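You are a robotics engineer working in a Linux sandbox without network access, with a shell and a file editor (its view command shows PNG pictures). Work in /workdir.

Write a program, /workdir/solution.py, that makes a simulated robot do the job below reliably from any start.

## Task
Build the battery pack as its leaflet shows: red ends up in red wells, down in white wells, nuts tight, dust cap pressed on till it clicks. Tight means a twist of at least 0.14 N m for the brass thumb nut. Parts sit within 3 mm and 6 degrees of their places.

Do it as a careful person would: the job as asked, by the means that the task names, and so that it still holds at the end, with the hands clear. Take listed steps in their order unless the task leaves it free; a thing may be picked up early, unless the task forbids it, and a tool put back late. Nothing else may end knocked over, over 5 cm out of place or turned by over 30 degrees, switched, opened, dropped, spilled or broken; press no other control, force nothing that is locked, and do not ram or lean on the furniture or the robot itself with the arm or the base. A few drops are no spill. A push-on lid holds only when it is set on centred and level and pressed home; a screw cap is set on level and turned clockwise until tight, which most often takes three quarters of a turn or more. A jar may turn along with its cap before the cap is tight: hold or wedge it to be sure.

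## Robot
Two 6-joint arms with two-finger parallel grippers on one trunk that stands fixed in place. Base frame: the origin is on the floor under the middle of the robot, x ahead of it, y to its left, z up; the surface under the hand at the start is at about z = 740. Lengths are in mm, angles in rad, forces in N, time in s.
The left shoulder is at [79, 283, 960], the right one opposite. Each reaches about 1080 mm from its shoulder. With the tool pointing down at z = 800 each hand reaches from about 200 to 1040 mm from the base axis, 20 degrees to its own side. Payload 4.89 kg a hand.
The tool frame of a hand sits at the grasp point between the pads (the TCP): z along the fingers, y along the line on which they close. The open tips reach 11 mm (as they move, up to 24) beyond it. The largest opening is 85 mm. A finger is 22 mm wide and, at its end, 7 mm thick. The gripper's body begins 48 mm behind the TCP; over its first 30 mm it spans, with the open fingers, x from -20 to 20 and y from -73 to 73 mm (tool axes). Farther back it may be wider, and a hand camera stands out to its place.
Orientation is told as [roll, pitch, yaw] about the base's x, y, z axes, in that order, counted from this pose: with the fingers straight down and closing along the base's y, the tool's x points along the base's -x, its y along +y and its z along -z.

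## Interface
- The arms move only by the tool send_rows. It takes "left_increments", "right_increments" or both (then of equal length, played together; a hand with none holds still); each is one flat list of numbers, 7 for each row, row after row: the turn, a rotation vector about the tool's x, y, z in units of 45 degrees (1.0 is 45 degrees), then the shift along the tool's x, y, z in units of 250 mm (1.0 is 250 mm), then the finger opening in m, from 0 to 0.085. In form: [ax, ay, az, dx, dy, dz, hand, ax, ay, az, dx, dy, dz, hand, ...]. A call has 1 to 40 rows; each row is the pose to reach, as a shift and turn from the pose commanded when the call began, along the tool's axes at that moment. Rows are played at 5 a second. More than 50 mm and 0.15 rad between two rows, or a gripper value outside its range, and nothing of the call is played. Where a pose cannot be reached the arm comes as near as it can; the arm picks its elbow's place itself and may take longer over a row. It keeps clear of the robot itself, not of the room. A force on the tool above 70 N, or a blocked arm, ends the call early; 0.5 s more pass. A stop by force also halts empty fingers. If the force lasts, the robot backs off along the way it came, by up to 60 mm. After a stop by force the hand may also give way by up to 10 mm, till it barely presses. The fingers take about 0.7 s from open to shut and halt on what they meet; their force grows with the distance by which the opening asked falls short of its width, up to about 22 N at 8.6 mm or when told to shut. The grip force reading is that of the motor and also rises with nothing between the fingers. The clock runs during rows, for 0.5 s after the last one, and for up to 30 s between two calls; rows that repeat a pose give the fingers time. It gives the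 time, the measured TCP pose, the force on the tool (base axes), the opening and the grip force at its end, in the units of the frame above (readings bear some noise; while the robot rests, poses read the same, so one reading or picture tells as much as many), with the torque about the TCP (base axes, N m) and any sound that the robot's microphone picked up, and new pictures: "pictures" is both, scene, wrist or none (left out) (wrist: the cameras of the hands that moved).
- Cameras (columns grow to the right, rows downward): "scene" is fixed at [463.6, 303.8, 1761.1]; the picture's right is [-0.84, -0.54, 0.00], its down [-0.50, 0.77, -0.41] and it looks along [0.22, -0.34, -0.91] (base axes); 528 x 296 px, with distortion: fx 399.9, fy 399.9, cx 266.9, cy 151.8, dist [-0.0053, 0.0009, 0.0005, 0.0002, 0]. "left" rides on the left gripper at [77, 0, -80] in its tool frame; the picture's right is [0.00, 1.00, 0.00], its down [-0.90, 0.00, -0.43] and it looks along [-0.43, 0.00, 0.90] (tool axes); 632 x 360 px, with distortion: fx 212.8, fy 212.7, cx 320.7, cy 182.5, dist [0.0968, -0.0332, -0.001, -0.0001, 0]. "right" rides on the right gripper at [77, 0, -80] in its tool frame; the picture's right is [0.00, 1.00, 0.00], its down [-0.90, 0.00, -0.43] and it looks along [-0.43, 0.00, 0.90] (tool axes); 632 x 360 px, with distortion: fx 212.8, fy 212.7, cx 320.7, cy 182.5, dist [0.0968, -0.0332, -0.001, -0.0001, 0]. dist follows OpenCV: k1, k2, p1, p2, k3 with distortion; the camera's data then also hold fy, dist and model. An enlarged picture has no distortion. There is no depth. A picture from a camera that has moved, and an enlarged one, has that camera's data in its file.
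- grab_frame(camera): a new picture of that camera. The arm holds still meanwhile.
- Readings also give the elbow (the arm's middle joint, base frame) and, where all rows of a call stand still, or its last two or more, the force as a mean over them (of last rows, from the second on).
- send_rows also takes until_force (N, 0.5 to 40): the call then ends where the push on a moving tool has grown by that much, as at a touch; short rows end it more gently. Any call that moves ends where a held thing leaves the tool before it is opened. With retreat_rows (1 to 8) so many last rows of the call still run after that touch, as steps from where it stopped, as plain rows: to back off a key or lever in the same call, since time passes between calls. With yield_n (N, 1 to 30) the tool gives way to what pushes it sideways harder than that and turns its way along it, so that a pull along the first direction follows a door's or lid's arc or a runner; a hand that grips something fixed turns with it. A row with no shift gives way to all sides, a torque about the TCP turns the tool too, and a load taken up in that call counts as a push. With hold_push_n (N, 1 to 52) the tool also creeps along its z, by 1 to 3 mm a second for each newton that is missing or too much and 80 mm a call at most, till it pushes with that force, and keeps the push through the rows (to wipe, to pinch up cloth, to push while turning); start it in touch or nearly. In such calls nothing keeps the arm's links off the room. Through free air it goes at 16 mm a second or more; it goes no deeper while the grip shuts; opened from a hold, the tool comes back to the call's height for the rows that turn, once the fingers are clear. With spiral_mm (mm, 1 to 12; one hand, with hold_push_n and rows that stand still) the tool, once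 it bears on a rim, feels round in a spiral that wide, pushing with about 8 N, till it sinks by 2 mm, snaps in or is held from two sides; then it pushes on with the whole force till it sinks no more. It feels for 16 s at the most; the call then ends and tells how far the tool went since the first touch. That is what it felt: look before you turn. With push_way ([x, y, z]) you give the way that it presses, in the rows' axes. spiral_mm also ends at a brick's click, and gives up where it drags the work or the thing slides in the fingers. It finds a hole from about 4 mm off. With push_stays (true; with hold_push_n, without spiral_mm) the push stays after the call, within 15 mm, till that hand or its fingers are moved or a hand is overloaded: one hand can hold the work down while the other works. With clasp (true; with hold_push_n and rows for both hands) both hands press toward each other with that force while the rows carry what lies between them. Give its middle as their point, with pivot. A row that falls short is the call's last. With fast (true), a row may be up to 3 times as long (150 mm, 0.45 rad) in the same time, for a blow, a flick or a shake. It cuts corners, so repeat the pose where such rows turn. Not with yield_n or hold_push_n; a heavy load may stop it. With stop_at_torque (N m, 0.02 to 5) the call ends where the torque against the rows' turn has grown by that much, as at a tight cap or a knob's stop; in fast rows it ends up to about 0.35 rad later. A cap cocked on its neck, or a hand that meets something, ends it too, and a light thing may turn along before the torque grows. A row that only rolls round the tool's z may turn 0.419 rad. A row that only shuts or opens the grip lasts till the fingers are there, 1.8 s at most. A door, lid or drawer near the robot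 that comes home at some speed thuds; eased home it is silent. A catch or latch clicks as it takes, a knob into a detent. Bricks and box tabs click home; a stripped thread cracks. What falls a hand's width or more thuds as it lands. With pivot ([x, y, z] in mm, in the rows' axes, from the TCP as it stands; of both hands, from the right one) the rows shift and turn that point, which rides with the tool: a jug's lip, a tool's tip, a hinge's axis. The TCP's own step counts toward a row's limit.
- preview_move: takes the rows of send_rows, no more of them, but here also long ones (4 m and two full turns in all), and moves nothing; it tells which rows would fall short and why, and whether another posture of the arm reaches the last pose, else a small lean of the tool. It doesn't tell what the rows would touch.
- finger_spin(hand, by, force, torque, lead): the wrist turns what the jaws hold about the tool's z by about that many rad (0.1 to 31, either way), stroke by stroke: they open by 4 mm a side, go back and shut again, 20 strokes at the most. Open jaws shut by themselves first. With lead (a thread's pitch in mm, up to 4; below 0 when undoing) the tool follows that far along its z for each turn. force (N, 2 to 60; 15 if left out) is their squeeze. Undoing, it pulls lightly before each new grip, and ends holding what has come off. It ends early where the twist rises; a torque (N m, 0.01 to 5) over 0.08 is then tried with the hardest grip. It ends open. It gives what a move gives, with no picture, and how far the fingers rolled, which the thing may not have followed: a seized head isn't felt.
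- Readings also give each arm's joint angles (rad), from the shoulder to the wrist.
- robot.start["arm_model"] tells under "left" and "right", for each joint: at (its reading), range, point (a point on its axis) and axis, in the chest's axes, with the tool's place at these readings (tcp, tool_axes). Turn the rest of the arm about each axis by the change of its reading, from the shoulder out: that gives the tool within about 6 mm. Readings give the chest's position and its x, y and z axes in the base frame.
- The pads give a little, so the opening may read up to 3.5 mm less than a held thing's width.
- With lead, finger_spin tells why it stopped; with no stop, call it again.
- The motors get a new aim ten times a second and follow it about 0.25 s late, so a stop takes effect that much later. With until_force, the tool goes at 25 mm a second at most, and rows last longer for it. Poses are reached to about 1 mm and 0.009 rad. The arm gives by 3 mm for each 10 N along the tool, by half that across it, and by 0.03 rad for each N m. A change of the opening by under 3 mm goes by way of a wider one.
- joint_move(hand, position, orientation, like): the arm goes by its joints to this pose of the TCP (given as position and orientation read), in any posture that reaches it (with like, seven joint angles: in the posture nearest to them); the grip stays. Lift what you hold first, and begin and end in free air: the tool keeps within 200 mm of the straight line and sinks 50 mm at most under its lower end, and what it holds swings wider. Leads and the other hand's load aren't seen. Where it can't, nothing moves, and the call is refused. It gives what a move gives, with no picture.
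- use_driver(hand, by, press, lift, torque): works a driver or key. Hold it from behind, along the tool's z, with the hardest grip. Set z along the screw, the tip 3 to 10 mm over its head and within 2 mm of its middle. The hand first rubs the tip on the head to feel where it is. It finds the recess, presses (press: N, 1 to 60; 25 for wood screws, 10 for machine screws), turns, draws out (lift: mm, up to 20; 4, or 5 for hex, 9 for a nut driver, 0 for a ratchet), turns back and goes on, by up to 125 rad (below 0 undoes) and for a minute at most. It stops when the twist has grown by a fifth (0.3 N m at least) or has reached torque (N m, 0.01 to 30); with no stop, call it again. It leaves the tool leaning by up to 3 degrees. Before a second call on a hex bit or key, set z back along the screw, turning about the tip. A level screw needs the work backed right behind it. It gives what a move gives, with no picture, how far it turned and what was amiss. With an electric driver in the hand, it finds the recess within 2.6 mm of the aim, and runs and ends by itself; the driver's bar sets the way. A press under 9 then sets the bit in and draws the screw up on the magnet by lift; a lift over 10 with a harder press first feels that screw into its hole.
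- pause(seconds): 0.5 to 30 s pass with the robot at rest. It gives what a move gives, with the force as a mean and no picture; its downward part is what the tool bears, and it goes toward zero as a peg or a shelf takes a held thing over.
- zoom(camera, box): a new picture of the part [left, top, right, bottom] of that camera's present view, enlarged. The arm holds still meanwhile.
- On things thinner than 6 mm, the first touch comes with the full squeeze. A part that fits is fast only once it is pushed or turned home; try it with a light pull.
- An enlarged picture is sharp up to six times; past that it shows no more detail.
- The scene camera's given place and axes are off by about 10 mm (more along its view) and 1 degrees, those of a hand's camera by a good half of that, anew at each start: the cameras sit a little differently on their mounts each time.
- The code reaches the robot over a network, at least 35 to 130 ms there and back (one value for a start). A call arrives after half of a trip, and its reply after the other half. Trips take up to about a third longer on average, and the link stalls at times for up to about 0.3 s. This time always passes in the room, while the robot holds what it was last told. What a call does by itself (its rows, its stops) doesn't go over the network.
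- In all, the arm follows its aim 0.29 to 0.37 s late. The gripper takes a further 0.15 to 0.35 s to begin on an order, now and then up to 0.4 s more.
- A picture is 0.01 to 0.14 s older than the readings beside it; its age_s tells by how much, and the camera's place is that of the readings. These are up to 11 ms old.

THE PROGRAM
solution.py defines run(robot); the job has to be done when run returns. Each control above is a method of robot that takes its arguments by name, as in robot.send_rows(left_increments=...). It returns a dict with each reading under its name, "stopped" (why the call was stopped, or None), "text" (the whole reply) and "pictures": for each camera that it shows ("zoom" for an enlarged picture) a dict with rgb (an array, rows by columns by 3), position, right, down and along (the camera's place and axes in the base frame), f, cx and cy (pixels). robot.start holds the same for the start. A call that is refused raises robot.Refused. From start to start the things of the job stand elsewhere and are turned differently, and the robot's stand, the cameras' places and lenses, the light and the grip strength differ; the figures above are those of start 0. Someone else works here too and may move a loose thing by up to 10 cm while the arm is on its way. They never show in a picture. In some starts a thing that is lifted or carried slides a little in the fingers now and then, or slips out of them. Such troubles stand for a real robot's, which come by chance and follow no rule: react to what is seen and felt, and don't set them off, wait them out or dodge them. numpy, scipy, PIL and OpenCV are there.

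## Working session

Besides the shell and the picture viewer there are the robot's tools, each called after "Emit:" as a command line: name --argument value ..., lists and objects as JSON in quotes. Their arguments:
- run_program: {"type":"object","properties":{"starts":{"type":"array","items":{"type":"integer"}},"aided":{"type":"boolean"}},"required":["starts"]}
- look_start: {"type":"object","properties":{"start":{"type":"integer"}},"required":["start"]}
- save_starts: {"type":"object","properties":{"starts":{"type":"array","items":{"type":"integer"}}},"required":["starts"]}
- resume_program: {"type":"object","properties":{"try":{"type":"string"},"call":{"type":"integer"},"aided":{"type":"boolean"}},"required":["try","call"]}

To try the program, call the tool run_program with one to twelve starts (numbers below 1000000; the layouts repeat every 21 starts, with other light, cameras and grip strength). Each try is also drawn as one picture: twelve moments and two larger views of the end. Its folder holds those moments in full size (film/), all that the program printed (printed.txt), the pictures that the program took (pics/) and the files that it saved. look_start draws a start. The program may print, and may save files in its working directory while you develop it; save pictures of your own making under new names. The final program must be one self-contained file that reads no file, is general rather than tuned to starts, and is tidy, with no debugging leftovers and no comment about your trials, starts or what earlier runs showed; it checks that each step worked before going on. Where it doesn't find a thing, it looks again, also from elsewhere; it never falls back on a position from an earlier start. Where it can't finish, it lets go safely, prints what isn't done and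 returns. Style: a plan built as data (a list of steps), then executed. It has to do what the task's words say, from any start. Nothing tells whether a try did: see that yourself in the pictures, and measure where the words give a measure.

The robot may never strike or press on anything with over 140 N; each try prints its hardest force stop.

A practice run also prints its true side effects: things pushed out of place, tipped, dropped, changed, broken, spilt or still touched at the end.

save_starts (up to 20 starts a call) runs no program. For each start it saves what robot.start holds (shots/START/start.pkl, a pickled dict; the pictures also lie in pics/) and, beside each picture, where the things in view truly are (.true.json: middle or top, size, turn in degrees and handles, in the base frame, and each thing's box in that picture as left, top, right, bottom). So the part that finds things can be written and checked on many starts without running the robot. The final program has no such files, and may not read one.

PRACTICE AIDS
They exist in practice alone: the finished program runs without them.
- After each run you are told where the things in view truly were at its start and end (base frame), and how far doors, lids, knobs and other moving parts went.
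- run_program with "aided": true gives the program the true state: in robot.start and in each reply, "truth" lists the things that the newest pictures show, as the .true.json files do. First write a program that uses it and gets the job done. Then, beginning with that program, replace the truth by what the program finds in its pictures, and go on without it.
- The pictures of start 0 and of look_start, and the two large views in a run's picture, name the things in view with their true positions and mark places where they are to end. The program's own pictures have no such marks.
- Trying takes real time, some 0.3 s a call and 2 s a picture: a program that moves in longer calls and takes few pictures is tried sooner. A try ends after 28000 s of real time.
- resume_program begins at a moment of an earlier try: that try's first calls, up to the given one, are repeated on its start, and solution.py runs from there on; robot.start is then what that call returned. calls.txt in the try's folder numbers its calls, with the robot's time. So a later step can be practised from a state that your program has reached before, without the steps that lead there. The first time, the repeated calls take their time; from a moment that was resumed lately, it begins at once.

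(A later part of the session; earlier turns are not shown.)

```bash
cd /workdir && cat src/c_hands.py src/d_bench.py
```

```text
# ---------------------------------------------------------------- moving

class Link:
    """The robot and its latest readings."""

    def __init__(self, robot):
        self.robot = robot
        self.reading = dict(robot.start)

    def do(self, control, **arguments):
        try:
            reply = getattr(self.robot, control)(**arguments)
        except self.robot.Refused as refusal:
            raise Trouble(f'{control} was refused: {refusal}') from refusal
        self.reading.update(reply)
        return reply


def swing_of(tool):
    """The shortest turn that takes straight down to the direction of the fingers."""
    axis = np.cross([0, 0, -1], tool[:3, 2])
    return axis * np.arctan2(np.linalg.norm(axis), -tool[2, 2]) / (np.linalg.norm(axis) + 1e-12)


class Hand:
    """One arm with its gripper and its camera."""

    OPEN = 85.0

    def __init__(self, link, name):
        self.link, self.name = link, name
        self.side = 1 if name == 'left' else -1
        self.base = np.add(link.reading['chest position'], link.reading['arm_model'][name]['point'][0])
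        self.camera = Camera(link.reading['pictures'][name])
        self.rest = tool_pose((450, 440 * self.side, 1060))
        self.aim = self.tool        # the commanded pose, from which rows count
        self.opening = self.OPEN
        self.held = None            # the part in the fingers
        self.grip = np.eye(4)       # its pose in the tool frame

    def read(self, what):
        return np.array(self.link.reading[f'{self.name}_{what}'], float)

    @property
    def tool(self):
        turn = Rotation.from_euler('xyz', self.read('orientation')).as_rotvec()
        return pose(self.read('position'), turn) @ DOWN

    @property
    def gap(self):
        return float(self.read('finger_gap'))

    @property
    def load(self):
        """The held part and its pose, as a list that may be empty."""
        return [(self.held, self.tool @ self.grip)] if self.held else []

    def bearing(self, tool):
        """The direction of the upright plane in which the arm folds."""
        x, y, _ = carry(tool, (0, 0, -242)) - self.base
        return np.arctan2(y, x) + self.side * np.arcsin(min(1, 134 / np.hypot(x, y)))

    def posture(self, tool):
        """Points along the forearm and wrist for this tool pose, or None if it is out of reach."""
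        bearing, along, back = self.bearing(tool), tool[:3, 2], tool[:3, 0]
        across = np.array([np.sin(bearing), -np.cos(bearing), 0])
        axis = np.cross(across, along)
        if np.linalg.norm(axis) < 0.25:
            return None
        axis /= np.linalg.norm(axis)
        wrist = carry(tool, (0, 0, -242))
        joint = wrist - 100 * axis - 134 * self.side * across
        stretch = np.linalg.norm(joint - self.base)
        roll = np.arctan2(np.cross(axis, back) @ along, -axis @ back)
        if not 220 < stretch < 812 or abs(roll) > 2.92:
            return None
        lift = np.arccos((425 ** 2 + stretch ** 2 - 392 ** 2) / (2 * 425 * stretch))
        elbow = self.base + carry(pose(turn=across * lift), joint - self.base) * 425 / stretch
        return np.array([wrist, wrist - 100 * axis, joint, *np.linspace(joint, elbow, 5)[1:]])

    def reaches(self, *tools):
        return all(self.posture(tool) is not None for tool in tools)

    def within_reach(self, tool):
        """The pose, drawn toward the shoulder as far as it takes to reach it."""
        inward = (self.base - tool[:3, 3]) * [1, 1, 0]
        for share in np.arange(0, 0.5, 0.01):
            if self.reaches(pose(share * inward) @ tool):
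                return pose(share * inward) @ tool
        raise Trouble(f'the {self.name} hand cannot take this pose')

    def line(self, start, goal, shares):
        """Poses on the straight way, turning in the sense that the wrist allows."""
        ends = []
        for tool in (start, goal):
            swing, bearing = swing_of(tool), self.bearing(tool)
            yaw = bearing + wrap(yaw_of(pose(turn=-swing) @ tool) - bearing)
            ends.append(np.r_[tool[:3, 3], swing, yaw])
        steps = [ends[0] + share * (ends[1] - ends[0]) for share in shares]
        return [pose(step[:3], step[3:6]) @ spin(step[6]) @ DOWN for step in steps]

    def play(self, poses, **options):
        """Sends one row for each pose and tells why the call was stopped, if it was."""
        rows = []
        for target in poses:
            step = inverse(self.aim) @ target
            rows += [*turn_of(step) / (np.pi / 4), *step[:3, 3] / 250, self.opening / 1000]
        options[f'{self.name}_increments'] = [float(value) for value in rows]
        stopped = self.link.do('send_rows', pictures='none', **options)['stopped']
        self.follow(poses[-1], stopped)
        return stopped

    def follow(self, goal, stopped):
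        """Keeps track of the commanded pose, which the measured one follows with some play."""
        tool = self.tool
        if stopped:
            way = goal[:3, 3] - self.aim[:3, 3]
            share = np.clip((tool - self.aim)[:3, 3] @ way / (way @ way + 1e-6), 0, 1)
            goal = self.line(self.aim, goal, [share])[0]
        miss = inverse(goal) @ tool
        if np.linalg.norm(self.read('contact_force')) > 4:
            self.aim = goal
        elif np.linalg.norm(miss[:3, 3]) > 2.5 or np.linalg.norm(turn_of(miss)) > 0.02:
            self.aim = tool
        else:
            self.aim = goal @ pose(0.1 * miss[:3, 3], 0.1 * turn_of(miss))

    def move(self, goal, pace=1.0, opening=None):
        """Goes through free air, easing in and out."""
        if opening is not None:
            self.opening = opening
        probe = self.line(self.aim, goal, np.linspace(0, 1, 9))
        steps = [inverse(a) @ b for a, b in zip(probe, probe[1:])]
        length = 8 * max(max(np.linalg.norm(s[:3, 3]) / 44, np.linalg.norm(turn_of(s)) / 0.135)
                         for s in steps)
        count = int(np.ceil(1.5 * length / pace)) + 1
        if count > 38:
            self.move(probe[4], pace)
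            return self.move(goal, pace)
        time = np.arange(1, count + 1) / count
        stopped = self.play(self.line(self.aim, goal, [*time ** 2 * (3 - 2 * time), 1]))
        if stopped:
            raise Trouble(f'the {self.name} hand was stopped: {stopped}')

    def feel(self, goal, force, step=2.0):
        """Goes slowly till the push has grown by force, and tells whether it met something."""
        count = int(np.clip(np.ceil(np.linalg.norm((goal - self.aim)[:3, 3]) / step), 1, 40))
        shares = np.arange(1, count + 1) / count
        return bool(self.play(self.line(self.aim, goal, shares), until_force=force))

    def set_fingers(self, opening):
        self.opening = float(np.clip(opening, 0, self.OPEN))
        self.play([self.aim] * 2)

    def view(self, box):
        picture = self.link.do('zoom', camera=self.name, box=[int(v) for v in box])['pictures']['zoom']
        return View(picture, self.camera, self.tool, round(self.gap))

    def look(self, points):
        """An enlarged picture that holds these points."""
        return self.view(self.camera.box_round(carry(inverse(self.tool), points)))


# ---------------------------------------------------------------- what stands where

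KIT = {GRID: 1, CONTACTS: 1, LID: 1, BOARD: 1, CELL_RED_UP: 4, CELL_RED_DOWN: 2,
       CAP: 1, NUT: 2, SLEEVE: 2}
SURVEY_POSES = [(560, 320, 0), (690, 220, 0), (800, 320, 0.2), (800, 110, 0.2), (560, 110, 0)]
SURVEY_BOX = (96, 0, 536, 250)
CALIBRATION_POSES = [(0, 15, 250), (-1.55, 15, 165), (0, -55, 165), (1.55, 15, 165)]


@dataclass(eq=False)
class Part:
    shape: Shape
    pose: np.ndarray
    likely: bool = True     # among the best matches, as many as the kit has


def corners(shape, frame, margin):
    """Points that enclose a shape with a margin."""
    points = [[p.x + sx * (p.hx + margin), p.y + sy * (p.hy + margin), z] for p in shape.solids
              for sx in (1, -1) for sy in (1, -1) for z in (p.z0, p.z1)]
    return carry(frame, points)


def top_points(shape, frame):
    return carry(frame, np.vstack([p.outline(p.z1, 4)[0] for p in shape.solids]))


def clearance(hand, tool, opening, points):
    """How near the hand, coming in along its fingers, and its arm get to these points."""
    links = hand.posture(tool)
    if links is None:
        return -np.inf
    local = carry(inverse(tool), points)
    local = local[np.linalg.norm(local[:, :2], axis=1) < 140]
    camera = np.maximum(CAMERA_BODY.distance(local), local[:, 2] - CAMERA_BODY.z1)
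    high = points[points[:, 2] > TABLE + 90]
    arm = np.linalg.norm(high[:, None] - links, axis=2) - 65
    return min(values.min(initial=40) for values in (gripper(opening).distance(local), camera, arm))


class Bench:
    """The table as the hand cameras have shown it."""

    def __init__(self, robot):
        link = Link(robot)
        self.hands = [Hand(link, 'left'), Hand(link, 'right')]
        self.case = None
        self.fitted = []                    # (shape, pose in the case's frame)
        self.loose = []
        self.mistaken = []                  # matches that a close look has refuted
        self.ground = np.zeros((0, 3))      # points on top of all that is not a part
        self.mat = None                     # its two far corners

    @property
    def pack(self):
        return [(CASE, self.case)] + [(shape, self.case @ seat) for shape, seat in self.fitted]

    def other(self, hand):
        return self.hands[hand is self.hands[0]]

    def things(self, but=None):
        """The (shape, pose) pairs of all parts on the table."""
        return self.pack + [(p.shape, p.pose) for p in self.loose if p is not but and p.likely]

    def obstacles(self, but=None):
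        points = np.vstack([self.ground] + [top_points(*thing) for thing in self.things(but)])
        if but is not None:
            points = points[but.shape.distance(carry(inverse(but.pose), points) * [1, 1, 0]) > 5]
        return points

    # ---- getting about

    def safe_height(self, hand):
        """The height of the TCP at which the hand and its load clear the studs."""
        hang = carry(hand.grip, (0, 0, 0))[2] if hand.held else 0
        return TABLE + STUD_TOP + 14 + max(hang, 30)

    def lifted(self, hand, tool):
        return hand.within_reach(shift(z=max(0, self.safe_height(hand) - tool[2, 3])) @ tool)

    def travel(self, hand, goal, opening=None, alone=True):
        """Goes up, across and down, round the leaflets, with the other arm out of the way."""
        if alone:
            self.park(self.other(hand))
        start, end = self.lifted(hand, hand.aim), self.lifted(hand, goal)
        tall = self.ground[self.ground[:, 2] > TABLE + STUD_TOP]

        def room(way):
            return min(clearance(hand, tool @ shift(z=30), Hand.OPEN, tall)
                       for a, b in zip(way, way[1:]) for tool in hand.line(a, b, np.arange(1, 8) / 8))

        middle = hand.line(start, end, [0.5])[0]
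        ways = [[start, end]] + [[start, shift(-back, 0, 30) @ middle, end] for back in (70, 160)]
        way = ways[0] if room(ways[0]) > 12 else max(ways, key=room)
        for tool in [*way, goal]:
            if not np.allclose(tool, hand.aim, atol=0.02) and (tool is not start or
                                                              tool[2, 3] > hand.aim[2, 3] + 3):
                hand.move(tool, opening=None if tool is start else opening)

    def park(self, hand):
        if np.linalg.norm((hand.aim - hand.rest)[:3, 3]) > 10:
            self.travel(hand, hand.rest, alone=False)

    # ---- surveying

    def survey(self):
        """Looks over the whole table and notes the case, the loose parts and all else."""
        views = []
        for hand in self.hands:
            for x, y, lean in SURVEY_POSES:
                self.travel(hand, tool_pose((x, y * hand.side, 1060), 0, lean), Hand.OPEN)
                views.append(hand.view(SURVEY_BOX))
            if self.case is None:
                hand.camera.learn_tint(views[-len(SURVEY_POSES):])
        if self.case is None:
            self.find_case(views)
        wide = Chart(views, (730, 0), np.array([430, 700]), 4.0)
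        heights, leaflets = wide.relief()
        mat = wide.places[wide.mat()]
        self.mat = mat.min(0), mat.max(0)
        chart = Chart(views, np.mean(self.mat, axis=0), np.ptp(mat, axis=0) / 2 + 40)
        self.loose = []
        self.find_parts(chart, KIT, ~chart.taken_from(wide, leaflets))
        sparse = (np.indices(wide.shape) % 3 == 0).all(0)
        standing = (heights > 0) & (sparse | chart.covers(wide.places) & ~leaflets)
        self.ground = np.c_[wide.places[standing], TABLE + heights[standing]]
        for thing in self.things():
            self.clear_ground(*thing)

    def clear_ground(self, shape, frame):
        level = carry(inverse(frame), self.ground) * [1, 1, 0]
        self.ground = self.ground[shape.distance(level) > 7]

    def find_case(self, views):
        """Finds the case, and calibrates each camera on it."""
        wide = Chart(views, (730, 0), np.array([430, 700]), 4.0)
        guess = wide.find(CASE, 1, wide.mat() & ~wide.relief()[1])[0][1]
        for hand in reversed(self.hands):
            looks = []
            for yaw, back, height in CALIBRATION_POSES:
                spot_above = pose(guess[:3, 3], (0, 0, yaw)) @ tool_pose((-back, 0, height))
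                self.travel(hand, hand.within_reach(spot_above))
                looks.append(hand.look(corners(CASE, guess, 25)))
            guesses = [Chart([view], guess[:2, 3], 110).find(CASE, 1)[0][1] for view in looks]
            guess = calibrate(looks, [nearest_turn(g, guess, np.pi) for g in guesses])
        self.case = guess

    def find_parts(self, chart, wanted, allowed=True):
        """Adds the best matches for the parts that are still to be fitted to the loose parts."""
        level = np.dstack([chart.places, np.full(chart.shape, TABLE)])

        def outside(shape, frame):
            return shape.distance(carry(inverse(frame), level)) > 6

        for thing in self.things():
            allowed = allowed & outside(*thing)
        for shape, count in wanted.items():
            count -= sum(fitted is shape for fitted, _ in self.fitted)
            matches = sorted(chart.find(shape, 8, allowed), key=lambda match: -match[0] * 0.7 ** sum(
                p.shape is shape and apart(p.pose, match[1]) < 10 for p in self.mistaken))
            for rank, (score, frame) in enumerate(matches[:max(count, 0) + 3]):
                if score > 0.1:
                    self.loose.append(Part(shape, frame, rank < count))
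                    if rank < count:
                        allowed = allowed & outside(shape, frame)

    # ---- measuring from close by

    def measure_case(self, hand):
        """Brings the pose of the case up to date."""
        view = hand.look(corners(CASE, self.case, 8))
        others = self.pack[1:] + hand.load
        fit = refine([view], CASE, self.case, ON_TABLE, others)
        for span in (6, 30, 110):
            if fit.support > 0.6:
                break
            if span > 6:
                view = hand.look(corners(CASE, self.case, span))
            guess = Chart([view], self.case[:2, 3], span + 70).find(CASE, 1)[0][1]
            guess = nearest_turn(guess, self.case, np.pi) if span > 6 else self.case
            guess = search(view, CASE, guess, {0: (6, 1.5), 1: (6, 1.5), 5: (0.15, 0.03)}, others)
            others = [(shape, guess @ seat) for shape, seat in self.fitted] + hand.load
            fit = refine([view], CASE, guess, ON_TABLE, others, reach=2.0)
        note('case', fit, self.case)
        if fit.support < 0.5:
            raise Trouble('the case is not where it was')
        self.case = fit.pose
        return view

    def measure_part(self, hand, part):
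        """Measures a loose part from above; returns the view, or None if the part is not there."""
        shape, others = part.shape, self.things(but=part)
        view = hand.look(corners(shape, part.pose, 22))
        chart = Chart([view], part.pose[:2, 3], shape.radius + 30, 1.0)
        score, match = chart.find(shape, 1, near=(part.pose, 20))[0]
        spans = {0: (6, 1), 1: (6, 1), 5: (0.2 if shape.period else 0, 0.025)}
        heights = (0, HOLDER_FLOOR) if shape.height > 50 else (0,)
        fits = []
        for guess, z in itertools.product([match, part.pose], heights):
            guess = search(view, shape, shift(z=TABLE + z - guess[2, 3]) @ guess, spans, others)
            fits.append(refine([view], shape, guess, ON_TABLE, others, feet=shape.height > 50 and not z))
        fit = max(fits, key=lambda fit: fit.support)
        note(f'part {score:.2f} {[round(float(f.support), 2) for f in fits]}', fit, part.pose, shape, view)
        if fit.support < (0.5 if score > 0.12 else 0.72):
            return None
        part.pose = nearest_turn(fit.pose, part.pose, shape.period)
        return view

    def look_round_for(self, hand, part):
        """Searches the surroundings for a part that is not where it was seen."""
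        self.loose.remove(part)
        self.mistaken.append(part)
        view = hand.look(corners(part.shape, part.pose, 120))
        chart = Chart([view], part.pose[:2, 3], 130)
        known = [Part(p.shape, p.pose) for p in self.loose]
        level = np.dstack([chart.places, np.full(chart.shape, TABLE)])
        allowed = np.ones(chart.shape, bool)
        for shape, frame in self.things():
            allowed &= shape.distance(carry(inverse(frame), level)) > 6
        score, frame = chart.find(part.shape, 1, allowed)[0]
        if part.likely and score > 0.3 and apart(frame, part.pose) > 10:
            self.loose.insert(0, Part(part.shape, frame))

    def measure_grip(self, hand):
        """Measures how the held part sits in the fingers."""
        shape = hand.held
        view = hand.look(corners(shape, hand.tool @ hand.grip, 6))
        axes = np.abs(hand.grip[:3, :3].T)
        sigmas = np.r_[axes @ [4, 1, 3], axes @ [0.01, 0.15, 0.01]]
        if not shape.period:
            sigmas[5] = FIXED
        expected = view.tool @ hand.grip
        fit = refine([view], shape, expected, sigmas, self.pack, feet=True)
        if fit.support < 0.7:
            along, about = axes[:, 0].argmax(), 3 + axes[:, 1].argmax()
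            spans = {along: (9, 1), 2: (10, 1), about: (0.4, 0.03)}
            guess = search(view, shape, expected, spans, self.pack, feet=True)
            again = refine([view], shape, guess, sigmas, self.pack, feet=True)
            fit = max(fit, again, key=lambda fit: fit.support)
        note('grip', fit, expected, shape, view)
        if fit.support < 0.45:
            raise Trouble(f'the {shape.name} is not clear in the fingers')
        hand.grip = inverse(view.tool) @ fit.pose
```

```bash
cd /workdir && cat src/e_skills.py src/f_plan.py
```

```text
# ---------------------------------------------------------------- taking parts up

@dataclass(frozen=True)
class Hold:
    """A way to grip a part."""
    width: float
    tips: float             # height of the finger tips over the part's foot
    turn: float = 0.0       # from the part's y to the line on which the fingers close
    aside: float = 0.0      # from the part's middle, across that line

    def tool(self, lean):
        tips = (self.aside, 0, self.tips + 11 * abs(np.sin(lean)))
        return spin(self.turn) @ tool_pose(tips, 0, lean) @ shift(z=-tip_reach(self.width))

    @property
    def opening(self):
        return min(self.width + 13, Hand.OPEN)


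def plate_holds(length, width):
    return [Hold(width, 1.3), Hold(length, 1.3, np.pi / 2, -24)]


HOLDS = {CELL_RED_UP: [Hold(21, 58)], CELL_RED_DOWN: [Hold(21, 58)],
         BOARD: [Hold(7, 58), Hold(52, 50, np.pi / 2)], SLEEVE: [Hold(13, 22)],
         GRID: plate_holds(80, 65), CONTACTS: plate_holds(76, 58), LID: plate_holds(76, 58),
         NUT: [Hold(21.4, 3)], CAP: [Hold(16, 5), Hold(23, 5, np.pi / 2)]}
HOVER = 105


@dataclass
class Grasp:
    cost: float
    hand: Hand
    part: Part
    hold: Hold
    turn: float
    lean: float

    @property
    def tool(self):
        return self.part.pose @ spin(self.turn) @ self.hold.tool(self.lean)


def seat_for(bench, hand, grip, step):
    """The best of a step's seats that the hand can serve with this grip, or None."""
    best, best_cost = None, np.inf
    for turn in step.turns:
        seat = step.seat @ spin(turn)
        tool = bench.case @ seat @ inverse(grip)
        above = shift(z=STUD_TOP + 14 - seat[2, 3]) @ tool
        crosswise = step.crosswise and abs((inverse(bench.case) @ tool)[0, 1]) > 0.5
        if tilt(tool @ DOWN) < 0.12 and hand.reaches(tool, above) and not crosswise:
            cost = abs(wrap(yaw_of(tool) - hand.bearing(tool)))
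            if cost < best_cost:
                best, best_cost = seat, cost
    return best


def choose_grasp(bench, parts, step):
    """The grasp with most room that, if possible, needs no second grasp."""
    grasps = []
    for part in parts:
        points = bench.obstacles(but=part)
        turns = np.arange(0, 2 * np.pi, part.shape.period or np.pi / 12)
        for lean in (0, 0.15, -0.15, 0.3, -0.3, 0.45, -0.45, 0.6, -0.6):
            if grasps and min(g.cost for g in grasps) < 20 + 20 * abs(lean) - 20 * (lean == 0):
                break
            for hand, hold, turn in itertools.product(bench.hands, HOLDS[part.shape], turns):
                grasp = Grasp(0, hand, part, hold, turn, lean)
                tool = grasp.tool
                if not hand.reaches(tool, shift(z=20) @ tool):
                    continue
                room = clearance(hand, tool, hold.opening, points)
                direct = not hold.aside and (part.shape is not step.shape or seat_for(
                    bench, hand, inverse(hold.tool(lean)), step) is not None)
                grasp.cost = (8 * max(0, 5 - room) + 0.3 * max(0, 20 - room) + 20 * abs(lean)
                              + (0 if direct and not lean else 20)
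                              + abs(wrap(yaw_of(tool) - hand.bearing(tool)))
                              + 3 * (hand.side * tool[1, 3] < -50)
                              + 2 * HOLDS[part.shape].index(hold))
                grasps.append(grasp)
    if not grasps:
        raise Trouble(f'no hand reaches the {step.shape.name}')
    return min(grasps, key=lambda grasp: grasp.cost)


def take(bench, grasp):
    """Picks a part up; returns False if it has to be sought or planned for anew."""
    hand, part, hold = grasp.hand, grasp.part, grasp.hold
    shape, planned = part.shape, part.pose
    bench.travel(hand, hand.within_reach(grasp.tool @ shift(z=-HOVER)), Hand.OPEN)
    first = bench.measure_part(hand, part)
    if first is None:
        bench.look_round_for(hand, part)
        return False
    if apart(planned, part.pose) > 8 or not hand.reaches(grasp.tool):
        return False
    bite = shape.height - hold.tips
    hand.move(hand.within_reach(grasp.tool @ shift(z=-bite - 45)), opening=hold.opening)
    hand.move(grasp.tool @ shift(z=-bite - 10))
    second = hand.look(corners(shape, part.pose, 8))
    sigmas = (3, 3, 3 if shape.height > 50 else FIXED, FIXED, FIXED, 0.1 if shape.period else FIXED)
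    fit = refine([second], shape, part.pose, ON_TABLE, bench.things(but=part), reach=2.0)
    if fit.support < 0.45:
        note('gone', fit, part.pose, shape, second)
        return False
    fit = refine([first, second], shape, part.pose, sigmas, bench.things(but=part), reach=2.0)
    note('near', fit, part.pose, shape, second)
    part.pose = fit.pose
    hand.move(grasp.tool @ shift(z=-bite - 5))
    if hand.feel(grasp.tool, 4, 3) and (inverse(hand.aim) @ grasp.tool)[2, 3] > 2.5:
        hand.move(hand.aim @ shift(z=-bite - 10))
        raise Trouble(f'the fingers met something beside the {shape.name}')
    hand.set_fingers(0)
    grip = inverse(hand.tool) @ part.pose @ spin(grasp.turn)
    grip[1, 3] = 0
    note(f'gap {hand.gap:.1f}')
    if not hold.width - 4.5 < hand.gap < hold.width + 2:
        hand.set_fingers(hold.opening)
        hand.move(hand.aim @ shift(z=-bite - 10))
        raise Trouble(f'the fingers did not close on the {shape.name}')
    hand.held, hand.grip = shape, grip
    bench.loose.remove(part)
    bench.clear_ground(shape, part.pose)
    hand.move(shift(z=20) @ hand.aim, pace=0.3)
    return True


def release(hand, widen=6.0):
    hand.set_fingers(hand.gap + widen + 1)
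    hand.held = None


def set_aside(bench, hand):
    """Stands the held part on a free spot of the mat that is in easy reach."""
    shape, points = hand.held, bench.obstacles()
    points = points[points[:, 2] > TABLE + 5]
    low, high = bench.mat
    options = []
    for x, y in itertools.product(np.arange(low[0] + 70, 780, 25), np.arange(low[1] + 70, high[1] - 70, 25)):
        room = np.linalg.norm(points[:, :2] - (x, y), axis=1).min() - shape.radius
        options.append((-min(room, 60) + 0.03 * np.hypot(x - 600, y), x, y))
    for _, x, y in sorted(options)[:40]:
        places = [pose((x, y, TABLE), (0, 0, yaw)) for yaw in np.arange(12) * np.pi / 6]
        tools = [(place @ inverse(hand.grip), place) for place in places]
        tools = [(tool, place) for tool, place in tools if clearance(hand, tool, 85, points) > 8
                 and hand.reaches(shift(z=130) @ tool)]
        if tools:
            break
    else:
        raise Trouble(f'there is no free spot for the {shape.name}')
    place = min(tools, key=lambda t: abs(wrap(yaw_of(t[0]) - hand.bearing(t[0]))))[1]
    bench.travel(hand, shift(z=30) @ place @ inverse(hand.grip))
    bench.measure_grip(hand)
    hand.move(shift(z=6) @ place @ inverse(hand.grip))
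    hand.feel(shift(z=-4) @ place @ inverse(hand.grip), 2.5, 1.5)
    release(hand, 10)
    bench.loose.insert(0, Part(shape, place))
    hand.move(hand.aim @ shift(z=-45), pace=0.5)


MEETING = pose((540, 0, 1050), (0, 0, np.radians(30)))


def turn_over(bench, giver):
    """Passes a cell to the other hand, which grips its other end."""
    taker, hold = bench.other(giver), HOLDS[giver.held][0]
    nominal = inverse(hold.tool(0))
    flip = shift(z=giver.held.height) @ pose(turn=(np.pi, 0, 0))
    cell = MEETING @ pose(turn=(-giver.side * np.pi / 2, 0, 0)) @ shift(z=-giver.held.height / 2)
    bench.travel(giver, pose(cell[:3, 2] * 100) @ cell @ inverse(giver.grip))
    bench.measure_grip(giver)
    bench.travel(taker, cell @ flip @ inverse(nominal) @ shift(z=-50), hold.opening + 6, alone=False)
    giver.move(cell @ inverse(giver.grip))
    bench.measure_grip(giver)
    goal = nearest_turn(giver.tool @ giver.grip, cell, 0) @ flip @ inverse(nominal)
    taker.move(goal @ shift(z=-20))
    if taker.feel(goal, 4, 3):
        taker.move(goal @ shift(z=-50))
        raise Trouble('the hands did not meet')
    taker.set_fingers(0)
    note(f'gap {taker.gap:.1f}', taker.read('contact_force'))
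    if abs(taker.gap - giver.gap) > 3:
        taker.set_fingers(hold.opening)
        taker.move(goal @ shift(z=-50))
        raise Trouble('the cell was not taken over')
    taker.held = CELL_RED_DOWN if giver.held is CELL_RED_UP else CELL_RED_UP
    taker.grip = nominal
    release(giver, 14)
    giver.move(giver.aim @ shift(z=-110))
    bench.park(giver)
    bench.measure_grip(taker)
    return taker


def fetch(bench, step):
    """Ends with the step's part in a hand that can serve its seat."""
    surveys = 0
    for _ in range(14):
        hand = next((hand for hand in bench.hands if hand.held), None)
        if hand is None:
            kind = [p for p in bench.loose if p.shape.name == step.shape.name]
            ranks = [[p for p in kind if p.likely and p.shape is step.shape],
                     [p for p in kind if p.likely], kind[:1]]
            if kind:
                take(bench, choose_grasp(bench, next(filter(None, ranks)), step))
            elif surveys < 2:
                surveys += 1
                bench.survey()
        elif hand.held is not step.shape:
            turn_over(bench, hand)
        elif seat_for(bench, hand, hand.grip, step) is None:
            set_aside(bench, hand)
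        else:
            return hand, seat_for(bench, hand, hand.grip, step)
    raise Trouble(f'no {step.shape.name} could be taken up')


# ---------------------------------------------------------------- fitting parts

def search_offsets(spacing):
    """Small shifts to try one after another, the nearest first."""
    offsets = [(0.0, 0.0)] * 2
    for ring in (1, 2, 3):
        angles = np.arange(6 * ring) * 2 * np.pi / (6 * ring) * (1 + 2 * ring + (ring == 1) * 2)
        offsets += [(ring * spacing * np.cos(a), ring * spacing * np.sin(a)) for a in angles]
    return offsets


def lower_in(bench, hand, step, seat):
    """Brings the held part over its seat and lowers it till it is home."""
    def tool_at(z, offset=(0, 0)):
        return bench.case @ shift(*offset, z - seat[2, 3]) @ seat @ inverse(hand.grip)

    def part_now():
        return inverse(bench.case @ seat) @ hand.tool @ hand.grip

    above = tool_at(STUD_TOP + 14)
    bench.travel(hand, above)
    bench.measure_grip(hand)
    bench.measure_case(hand)
    level = step.mouth
    hand.move(tool_at(STUD_TOP + 8))
    if level < STUD_TOP - 10:
        hand.move(tool_at(level + 6), pace=0.5)
    for offset in search_offsets(0.6):
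        hand.move(tool_at(level + 2, offset))
        before = part_now()[:3, 3]
        touched = hand.feel(tool_at(step.depth, offset), 3, 1.5)
        height = part_now()[2, 3]
        note(f'peck {np.round(offset, 1)} from {before.round(2)} to {part_now()[:3, 3].round(2)}', touched,
             hand.read('contact_force'), hand.read('ft_torque'))
        if not touched or height + seat[2, 3] < step.home:
            return
        level = height + seat[2, 3]
    raise Trouble(f'the {step.shape.name} does not go in')


def check_seated(bench, hand, step, seat):
    """Looks at a part that has been let go, and notes it as fitted."""
    bench.travel(hand, bench.lifted(hand, shift(z=90) @ hand.aim), Hand.OPEN)
    expected = bench.case @ seat
    view = hand.look(corners(step.shape, expected, 8))
    guess = search(view, step.shape, expected, {0: (2, 1), 1: (2, 1), 2: (10, 1)}, bench.pack)
    fit = refine([view], step.shape, guess, (2, 2, 5, 0.02, 0.02, 0.05), bench.pack)
    note('seated', fit, expected, step.shape, view)
    bench.fitted.append((step.shape, seat))


def insert(bench, step):
    hand, seat = fetch(bench, step)
    lower_in(bench, hand, step, seat)
    release(hand, 4)
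    hand.move(shift(z=25) @ hand.aim, pace=0.4)
    check_seated(bench, hand, step, seat)


def screw_on(bench, step):
    hand, seat = fetch(bench, step)
    lower_in(bench, hand, step, seat)
    for _ in range(3):
        reply = hand.link.do('finger_spin', hand=hand.name, by=31, force=30, torque=0.2, lead=2.0)
        note(reply['text'])
        hand.aim = hand.tool
        break
    hand.held = None
    hand.opening = hand.gap
    hand.move(shift(z=25) @ hand.aim, pace=0.4)
    check_seated(bench, hand, step, seat)


def press_on(bench, step):
    hand, seat = fetch(bench, step)
    lower_in(bench, hand, step, seat)
    hand.feel(shift(z=-15) @ hand.aim, 30, 1)
    note(hand.link.reading['text'])
    release(hand, 4)
    hand.move(shift(z=25) @ hand.aim, pace=0.4)
    check_seated(bench, hand, step, seat)


# ---------------------------------------------------------------- the plan

@dataclass(frozen=True)
class Step:
    text: str
    skill: object
    shape: Shape
    seat: np.ndarray            # the part's final pose in the case's frame
    mouth: float                # height of its foot where it begins to engage
    home: float                 # a touch below this height means that it is in
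    depth: float                # it is not lowered beyond this height
    turns: tuple = (0, np.pi)   # turns about its upright axis that leave the seat the same
    crosswise: bool = True      # the fingers have room only when they close across the case


def red_wells(bench):
    """For each well, whether it is red rather than white."""
    hand = min(bench.hands, key=lambda hand: np.linalg.norm(hand.base - bench.case[:3, 3]))
    bench.travel(hand, hand.within_reach(tool_pose(bench.case[:3, 3] + (50, 0, 165))))
    view = bench.measure_case(hand)
    rings = [spot(11.4, DECK, '', x, y).outline(DECK, 1.0)[0] for x, y in WELLS]
    shares = [view.share('red', ring, bench.case) for ring in rings]
    note('wells', np.round(shares, 2))
    return [share > 0.3 for share in shares]


def make_plan(reds):
    plan = [Step(f'cell {number}', insert, CELL_RED_UP if red else CELL_RED_DOWN,
                 shift(x, y, WELL_FLOOR), DECK, DECK - 6, 0)
            for number, ((x, y), red) in enumerate(zip(WELLS, reds), 1)]
    plan.append(Step('monitor board', insert, BOARD, shift(z=SLOT_FLOOR), DECK, DECK - 1.5, 0))
    plan += [Step(f'sleeve {number}', insert, SLEEVE, shift(x, 0, DECK), STUD_TOP, 30, DECK + 3)
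             for number, x in enumerate(STUDS, 1)]
    plan += [Step('cell grid', insert, GRID, shift(z=52), STUD_TOP, 55, 48),
             Step('contact board', insert, CONTACTS, shift(z=75), STUD_TOP, 79, 70),
             Step('lid', insert, LID, shift(z=83), STUD_TOP, 87, 78)]
    plan += [Step(f'thumb nut {number}', screw_on, NUT, shift(x, 0, 91), STUD_TOP, 106, 90,
                  tuple(np.arange(8) * np.pi / 4), False) for number, x in enumerate(STUDS, 1)]
    plan.append(Step('dust cap', press_on, CAP, shift(z=91), 100, 98.5, 88, crosswise=False))
    return plan


def carry_out(bench, step):
    for attempt in range(2):
        try:
            step.skill(bench, step)
            return True
        except Trouble as trouble:
            print(f'{step.text}: {trouble}')
    return False


def prepare(robot):
    bench = Bench(robot)
    bench.survey()
    return bench, make_plan(red_wells(bench))


def run(robot):
    bench, plan = prepare(robot)
    for step in plan:
        if not carry_out(bench, step):
            return
    for hand in bench.hands:
        bench.park(hand)
```

```bash
cd /workdir && cat dev/hook.py dev/lib.py mk.py dev/backside.py dev/t3.py dev/t2.py; ls runs; ls runs/007_start0 | head -100
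```

```text
# ---- development hook
import pickle, time as _time, traceback
np.set_printoptions(precision=2, suppress=True, linewidth=200)
_S = dict(n=0, link=None, log=[], t0=_time.time(), bench=None)
_F = open('log.txt', 'w')
def note(text, *rest):
    t = _S['link'].reading['time_s'] if _S['link'] else 0
    if rest and isinstance(rest[0], Fit):
        fit, before = rest[:2]
        d = inverse(before) @ fit.pose
        line = f'{text} sup {fit.support:.2f}/{fit.count} at {fit.pose[:3, 3]} d {d[:3, 3]} {np.degrees(turn_of(d))}'
        shape = rest[2] if len(rest) > 2 else CASE
        view = rest[3] if len(rest) > 3 else _S['view']
        _S['n'] += 1
        im = view.rgb.copy()
        pts = [view.project(m[1], fit.pose) for m in fit.matches if m[0] is view]
        pts = pts[0] if pts else expected_edges(view, shape, fit.pose, (), False)[1]
        for u, v in pts:
            cv2.circle(im, (int(round(u * 16)), int(round(v * 16))), 12, (255, 0, 255) if shape.name != 'cell' else (0, 255, 255), -1, cv2.LINE_AA, 4)
        cv2.putText(im, f"{_S['n']} {text} {fit.support:.2f}", (5, 18), 0, 0.6, (0, 0, 0), 2)
        cv2.imwrite(f"o{_S['n']:03d}.jpg", im[..., ::-1])
        line = f"#{_S['n']} v{view.index} " + line
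    else:
        line = ' '.join(str(x) for x in (text, *rest))
    _F.write(f"{t:6.1f} c{_S.get('calls', 0)} {line}\n"); _F.flush()
_do = Link.do
def _do2(self, control, **a):
    _S['link'] = self
    r = _do(self, control, **a)
    _S['calls'] = _S.get('calls', 0) + 1
    if r.get('stopped') and 'until_force' not in a: note('STOP', r['stopped'])
    for k in r:
        if 'sound' in k or 'hear' in k: note('SOUND', k, r[k])
    return r
Link.do = _do2
_view = Hand.view
def _view2(self, box):
    picture = self.link.do('zoom', camera=self.name, box=[int(v) for v in box])['pictures']['zoom']
    v = View(picture, self.camera, self.tool, round(self.gap))
    v.index = len(_S['log'])
    pic = {k: x for k, x in picture.items() if k != 'rgb'}
    _S['log'].append(dict(pic=pic, call=_S['calls'], side=self.name, tool=self.tool, gap=self.gap, error=self.camera.error, mat=self.camera.mat,
                          held=_name(self.held), grip=self.grip, truth=self.link.reading.get('truth')))
    _S['view'] = v
    return v
Hand.view = _view2
_cal = calibrate
def calibrate(views, guesses):
    case = _cal(views, guesses); c = views[0].camera
    note('calib', c.error[:3, 3], turn_of(c.error) * 1000, case[:2, 3], round(np.degrees(heading(case)), 2))
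    return case
_take = take
def take(bench, g):
    note(f'grasp {g.hand.name} {g.part.shape.name} at {g.part.pose[:2, 3]} cost {g.cost:.1f} yaw {yaw_of(g.tool):.2f} lean {g.lean} w {g.hold.width}')
    return _take(bench, g)
_survey = Bench.survey
def _survey2(self):
    _S['bench'] = self
    _survey(self)
    note('survey', [(p.shape.name[:7], *p.pose[:2, 3].astype(int).tolist()) for p in self.loose if p.likely])
Bench.survey = _survey2
def _name(shape): return shape and [k for k, x in globals().items() if x is shape][0]
_carry_out = carry_out
def carry_out(bench, step):
    note('==', step.text)
    link = bench.hands[0].link
    state = dict(call=_S.get('calls', 0), text=step.text, case=bench.case, ground=bench.ground.astype(np.float32), mat=bench.mat, reds=_S['reds'],
                 fitted=[(_name(a), b) for a, b in bench.fitted], loose=[(_name(p.shape), p.pose, p.likely) for p in bench.loose],
                 reading={k: x for k, x in link.reading.items() if k not in ('pictures', 'truth')},
                 hands=[dict(aim=h.aim, opening=h.opening, error=h.camera.error, mat=h.camera.mat, offsets=h.camera.offsets[:20]) for h in bench.hands])
    pickle.dump(state, open('state_' + step.text.replace(' ', '_') + '.pkl', 'wb'))
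    if step.text == globals().get('STOP_AT'): return False
    return _carry_out(bench, step)
_make_plan = make_plan
def make_plan(reds):
    _S['reds'] = reds
    return _make_plan(reds)
_prepare = prepare
def prepare(robot):
    if 'STATE' not in globals(): return _prepare(robot)
    import base64, zlib
    st = pickle.loads(zlib.decompress(base64.b64decode(STATE)))
    class R:
        Refused = robot.Refused
        start = dict(st['reading'], pictures={n: dict(f=212.8, cx=320.7, cy=182.5, rgb=np.zeros((360, 632, 3))) for n in ('left', 'right')})
        def __getattr__(self, k): return getattr(robot, k)
    bench = Bench(R()); G = globals(); _S['calls'] = st['call']; _S['bench'] = bench
    bench.case, bench.ground, bench.mat = st['case'], st['ground'].astype(float), st['mat']
    bench.fitted = [(G[a], b) for a, b in st['fitted']]; bench.loose = [Part(G[a], b, c) for a, b, c in st['loose']]
    for h, d in zip(bench.hands, st['hands']):
        h.aim, h.opening = d['aim'], d['opening']; h.camera.error, h.camera.mat, h.camera.offsets = d['error'], d['mat'], d['offsets']
    plan = make_plan(st['reds'])
    return bench, plan[[s.text for s in plan].index(st['text']):]
_print = print
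def print(*a):
    note('PRINT', *a); _print(*a)
_run = run
def run(robot):
    try:
        _run(robot)
    except Exception:
        note(traceback.format_exc()); _print(traceback.format_exc()[-700:])
    finally:
        note('real', round(_time.time() - _S['t0']), 'cpu', round(_time.process_time()))
        pickle.dump(_S['log'], open('views.pkl', 'wb'))
import glob,pickle,json,time,sys
for f in sorted(glob.glob('/workdir/src/[a-z]_*.py')): exec(compile(open(f).read(),f,'exec'))
from PIL import Image
def overlay(view,shape,frame,others=(),feet=False,im=None,col=(255,0,255)):
    im=view.rgb.copy() if im is None else im
    for u,v in expected_edges(view,shape,frame,others,feet)[1]:
        cv2.circle(im,(int(round(u*16)),int(round(v*16))),12,col,-1,cv2.LINE_AA,4)
    return im
def sheet(ims,out,cols=3,scale=1):
    ims=[cv2.resize(i,(int(632*scale),int(357*scale)),interpolation=cv2.INTER_AREA) for i in ims]
    while len(ims)%cols: ims.append(0*ims[0])
    Image.fromarray(np.vstack([np.hstack(ims[i:i+cols]) for i in range(0,len(ims),cols)])).save(out)
def truth(s):
    T={}
    for c in ['scene','left','right']:
        for t in json.load(open(f'/workdir/shots/{s}/pics/000_{c}.true.json'))['things']: T[(t['name'],tuple(t['centre']))]=t
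    return list(T.values())
def note(*a): pass
class Run:
    def __init__(s,name):
        s.dir=glob.glob(f'/workdir/runs/{name}')[0]
        s.L=pickle.load(open(s.dir+'/views.pkl','rb'))
        s.cams={n:Camera(dict(f=212.8,cx=320.7,cy=182.5,rgb=np.zeros((360,632,3)))) for n in('left','right')}
        s.files=sorted(glob.glob(s.dir+'/pics/*_zoom.png'),key=lambda f:int(f.split('/')[-1].split('_')[0]))
        for e in s.L:
            c=s.cams[e['side']];c.error=e['error'];c.mat=e['mat'];c.offsets.append(inverse(e['tool'])@camera_pose(e['pic']))
        s.c={}
    def __getitem__(s,i):
        if i not in s.c:
            e=s.L[i];pic=dict(e['pic'],rgb=np.array(Image.open(s.files[i]).convert('RGB')))
            v=View(pic,s.cams[e['side']],e['tool'],round(e['gap']));v.e=e;s.c[i]=v
        return s.c[i]
def cm(v):
    im=np.zeros_like(v.rgb)
    for n,c in dict(pale=(180,170,150),floor=(90,110,150),mat=(90,140,100),dark=(50,50,50),white=(255,255,255),red=(255,0,0),orange=(255,128,0),yellow=(255,255,0),green=(0,200,0),blue=(0,0,255),purple=(160,0,255)).items(): im[v.colours[n]>0]=c
    return im
def rz_map(pairs,rs,zs,near=False):
    """edge strength of circles (r,z) about the z axis of frames"""
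    a=np.linspace(0,2*np.pi,90,endpoint=False);out=0
    for v,f in pairs:
        g=np.sqrt((cv2.Sobel(v.smooth,cv2.CV_32F,1,0)**2+cv2.Sobel(v.smooth,cv2.CV_32F,0,1)**2).sum(2))
        eye=(inverse(f)@v.frame)[:3,3];aa=np.arctan2(eye[1],eye[0])+(a-np.pi)/2.2 if near else a
        P=np.stack(np.broadcast_arrays(rs[None,:,None]*np.cos(aa),rs[None,:,None]*np.sin(aa),zs[:,None,None]),-1)
        px=v.project(P.reshape(-1,len(a),3),f).astype(np.float32)
        out=out+np.sqrt(cv2.remap(g,px,None,cv2.INTER_LINEAR)).mean(1).reshape(len(zs),len(rs))
    return out/len(pairs)
def peaks(M,rs,zs,n=6):
    from scipy import ndimage
    I=np.argwhere(M==ndimage.maximum_filter(M,5));I=sorted(I,key=lambda i:-M[tuple(i)])[:n]
    return [(round(float(rs[j]),2),round(float(zs[i]),2),round(float(M[i,j]),2)) for i,j in I]
"""mk.py [hook] [extra...] [resume=RUN:step_text] [stop=step_text]"""
import glob,sys,re,pickle,zlib,base64
text=''.join(open(f).read() for f in sorted(glob.glob('/workdir/src/[a-z]_*.py')))
for extra in sys.argv[1:]:
    if extra.startswith('resume='):
        run,step=extra[7:].split(':')
        raw=open(glob.glob(f'/workdir/runs/{run}/state_{step}.pkl')[0],'rb').read()
        text+=f'\nSTATE = {base64.b64encode(zlib.compress(raw))!r}\n'
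        print('resume at call',pickle.loads(raw)['call'])
    elif extra.startswith('stop='): text+=f'\nSTOP_AT = {extra[5:].replace("_"," ")!r}\n'
    else: text+=open(f'/workdir/dev/{extra}.py').read()
open('/workdir/solution.py','w').write(text)
compile(text,'solution.py','exec')
print(len(text.splitlines()),'lines')
_take2 = take
def take(bench, g):
    ok = _take2(bench, g)
    if ok and g.hand.held is BOARD:
        h = g.hand; o = bench.other(h)
        for k, yaw in enumerate((1.55, -1.55)):
            bench.travel(h, tool_pose((640, 130 * h.side, 960), yaw), alone=False)
            bench.travel(o, tool_pose((470, -50 * h.side, 1030), 0.6 * h.side, 0.2), alone=False)
            v = o.look(corners(BOARD, h.tool @ h.grip, 5))
            cv2.imwrite(f'side{k}.jpg', v.rgb[..., ::-1])
    return ok
from t2 import *
E=pickle.load(open('errors.pkl','rb'))
names={'pack case':CASE,'orange cell grid':GRID,'blue contact board':CONTACTS,'grey pack lid':LID,'green monitor board':BOARD,'purple cell':CELL_RED_UP,'purple cell ':CELL_RED_DOWN,'red dust cap':CAP,'brass thumb nut':NUT,'white sleeve':SLEEVE}
ims=[]
for s in map(int,sys.argv[1:]):
    cams,V=load(s);T=truth(s)
    for n,c in cams.items(): c.error=E[s,n]
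    S=[v for v in V if v.name=='survey']
    t0=time.time()
    wide=Chart(S,(730,0),np.array((430,700)),4.0)
    H,Lf=wide.relief();M=wide.mat()
    print(s,'relief',round(time.time()-t0,1),wide.places[M].min(0),wide.places[M].max(0),end=' ')
    im=cv2.applyColorMap(np.clip(np.sqrt(H)*15,0,255).astype(np.uint8),cv2.COLORMAP_JET)[...,::-1].copy()
    im[~M]=im[~M]*0.7
    ims.append(cv2.resize(im[::-1,::-1],None,fx=1.8,fy=1.8,interpolation=cv2.INTER_NEAREST))
    lo,hi=wide.places[M].min(0),wide.places[M].max(0)
    ch=Chart(S,(lo+hi)/2,(hi-lo)/2+40)
    idx=np.round((ch.places-wide.corner)/4).astype(int)
    allowed=~Lf[idx[...,0].clip(0,Lf.shape[0]-1),idx[...,1].clip(0,Lf.shape[1]-1)]
    for n,sh in names.items():
        tt=[t for t in T if t['name']==n.strip() and (t['tilt']>90)==n.endswith(' ')];o=[]
        F=ch.find(sh,len(tt)+1,allowed)
        for sc,p in F:
            d=[np.linalg.norm(p[:2,3]-t['centre'][:2]) for t in tt];k=np.argmin(d)
            o.append(f"{sc:.2f}/{d[k]:.0f}"+(str(p[:2,3].astype(int)) if sh is SLEEVE and d[k]>9 else "")+(f"/{np.degrees(wrap(heading(p)-np.radians(tt[k]['yaw']),np.pi)):.0f}" if sh.period and d[k]<20 else ''))
        for sc,p in F[:-1]:
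            allowed&=sh.distance(carry(inverse(p),np.dstack([ch.places,np.full(ch.shape,TABLE)])))>6
        print(sh.name[-5:],' '.join(o),end=' |')
    print(round(time.time()-t0,1))
while len(ims)%3: ims.append(0*ims[0])
Image.fromarray(np.vstack([np.hstack(ims[i:i+3]) for i in range(0,len(ims),3)])).save('../v/a.png')
from lib import *
def load(s):
    L=pickle.load(open(f'/workdir/runs/006_start{s}/log.pkl','rb'))
    st=pickle.load(open(f'/workdir/shots/{s}/start.pkl','rb'))
    cams={n:Camera(st['pictures'][n]) for n in('left','right')}
    V=[]
    for e in L:
        t=np.eye(4);t[:3,:3]=e['R'];t[:3,3]=e['p'];v=View(e['pic'],cams[e['side']],t,85);v.name=e['name'];V.append(v)
    for n,c in cams.items(): c.learn_tint([v for v in V if v.camera is c and v.name=='survey'])
    return cams,V
if __name__=='__main__':
  E={}
  for s in range(10):
    cams,V=load(s)
    S=[v for v in V if v.name=='survey'];T=truth(s)
    c=[t for t in T if t['name']=='pack case'][0]
    for n,cam in cams.items():
        C=[v for v in V if v.camera is cam and v.name=='case']
        G=[Chart([v],np.array(c['centre'][:2])-110,(220,220)).find(CASE,1)[0][1] for v in C]
        G=[g@spin(np.pi*round((heading(G[0])-heading(g))/np.pi)) for g in G]
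        calibrate(C,G);E[s,n]=cam.error
  pickle.dump(E,open('/workdir/dev/errors.pkl','wb'))
001_start0
003_start0
004_start0
005_start0
006_start0
006_start1
006_start2
006_start3
006_start4
006_start5
006_start6
006_start7
006_start8
006_start9
007_start0
008_start0
008_start4
008_start9
calls.txt
film
film.png
log.txt
o001.jpg
o002.jpg
o003.jpg
o004.jpg
o005.jpg
o006.jpg
o007.jpg
o008.jpg
o009.jpg
o010.jpg
o011.jpg
o012.jpg
o013.jpg
o014.jpg
o015.jpg
o016.jpg
o017.jpg
o018.jpg
o019.jpg
o020.jpg
o021.jpg
o022.jpg
o023.jpg
o024.jpg
o025.jpg
o026.jpg
o027.jpg
o028.jpg
o029.jpg
o030.jpg
o031.jpg
o032.jpg
o033.jpg
o034.jpg
o035.jpg
o036.jpg
o037.jpg
o038.jpg
o039.jpg
o040.jpg
o041.jpg
o042.jpg
o043.jpg
o044.jpg
o045.jpg
o046.jpg
o047.jpg
o048.jpg
o049.jpg
o050.jpg
o051.jpg
o052.jpg
o053.jpg
o054.jpg
o055.jpg
o056.jpg
o057.jpg
o058.jpg
o059.jpg
pics
printed.txt
solution.py
views.pkl
```

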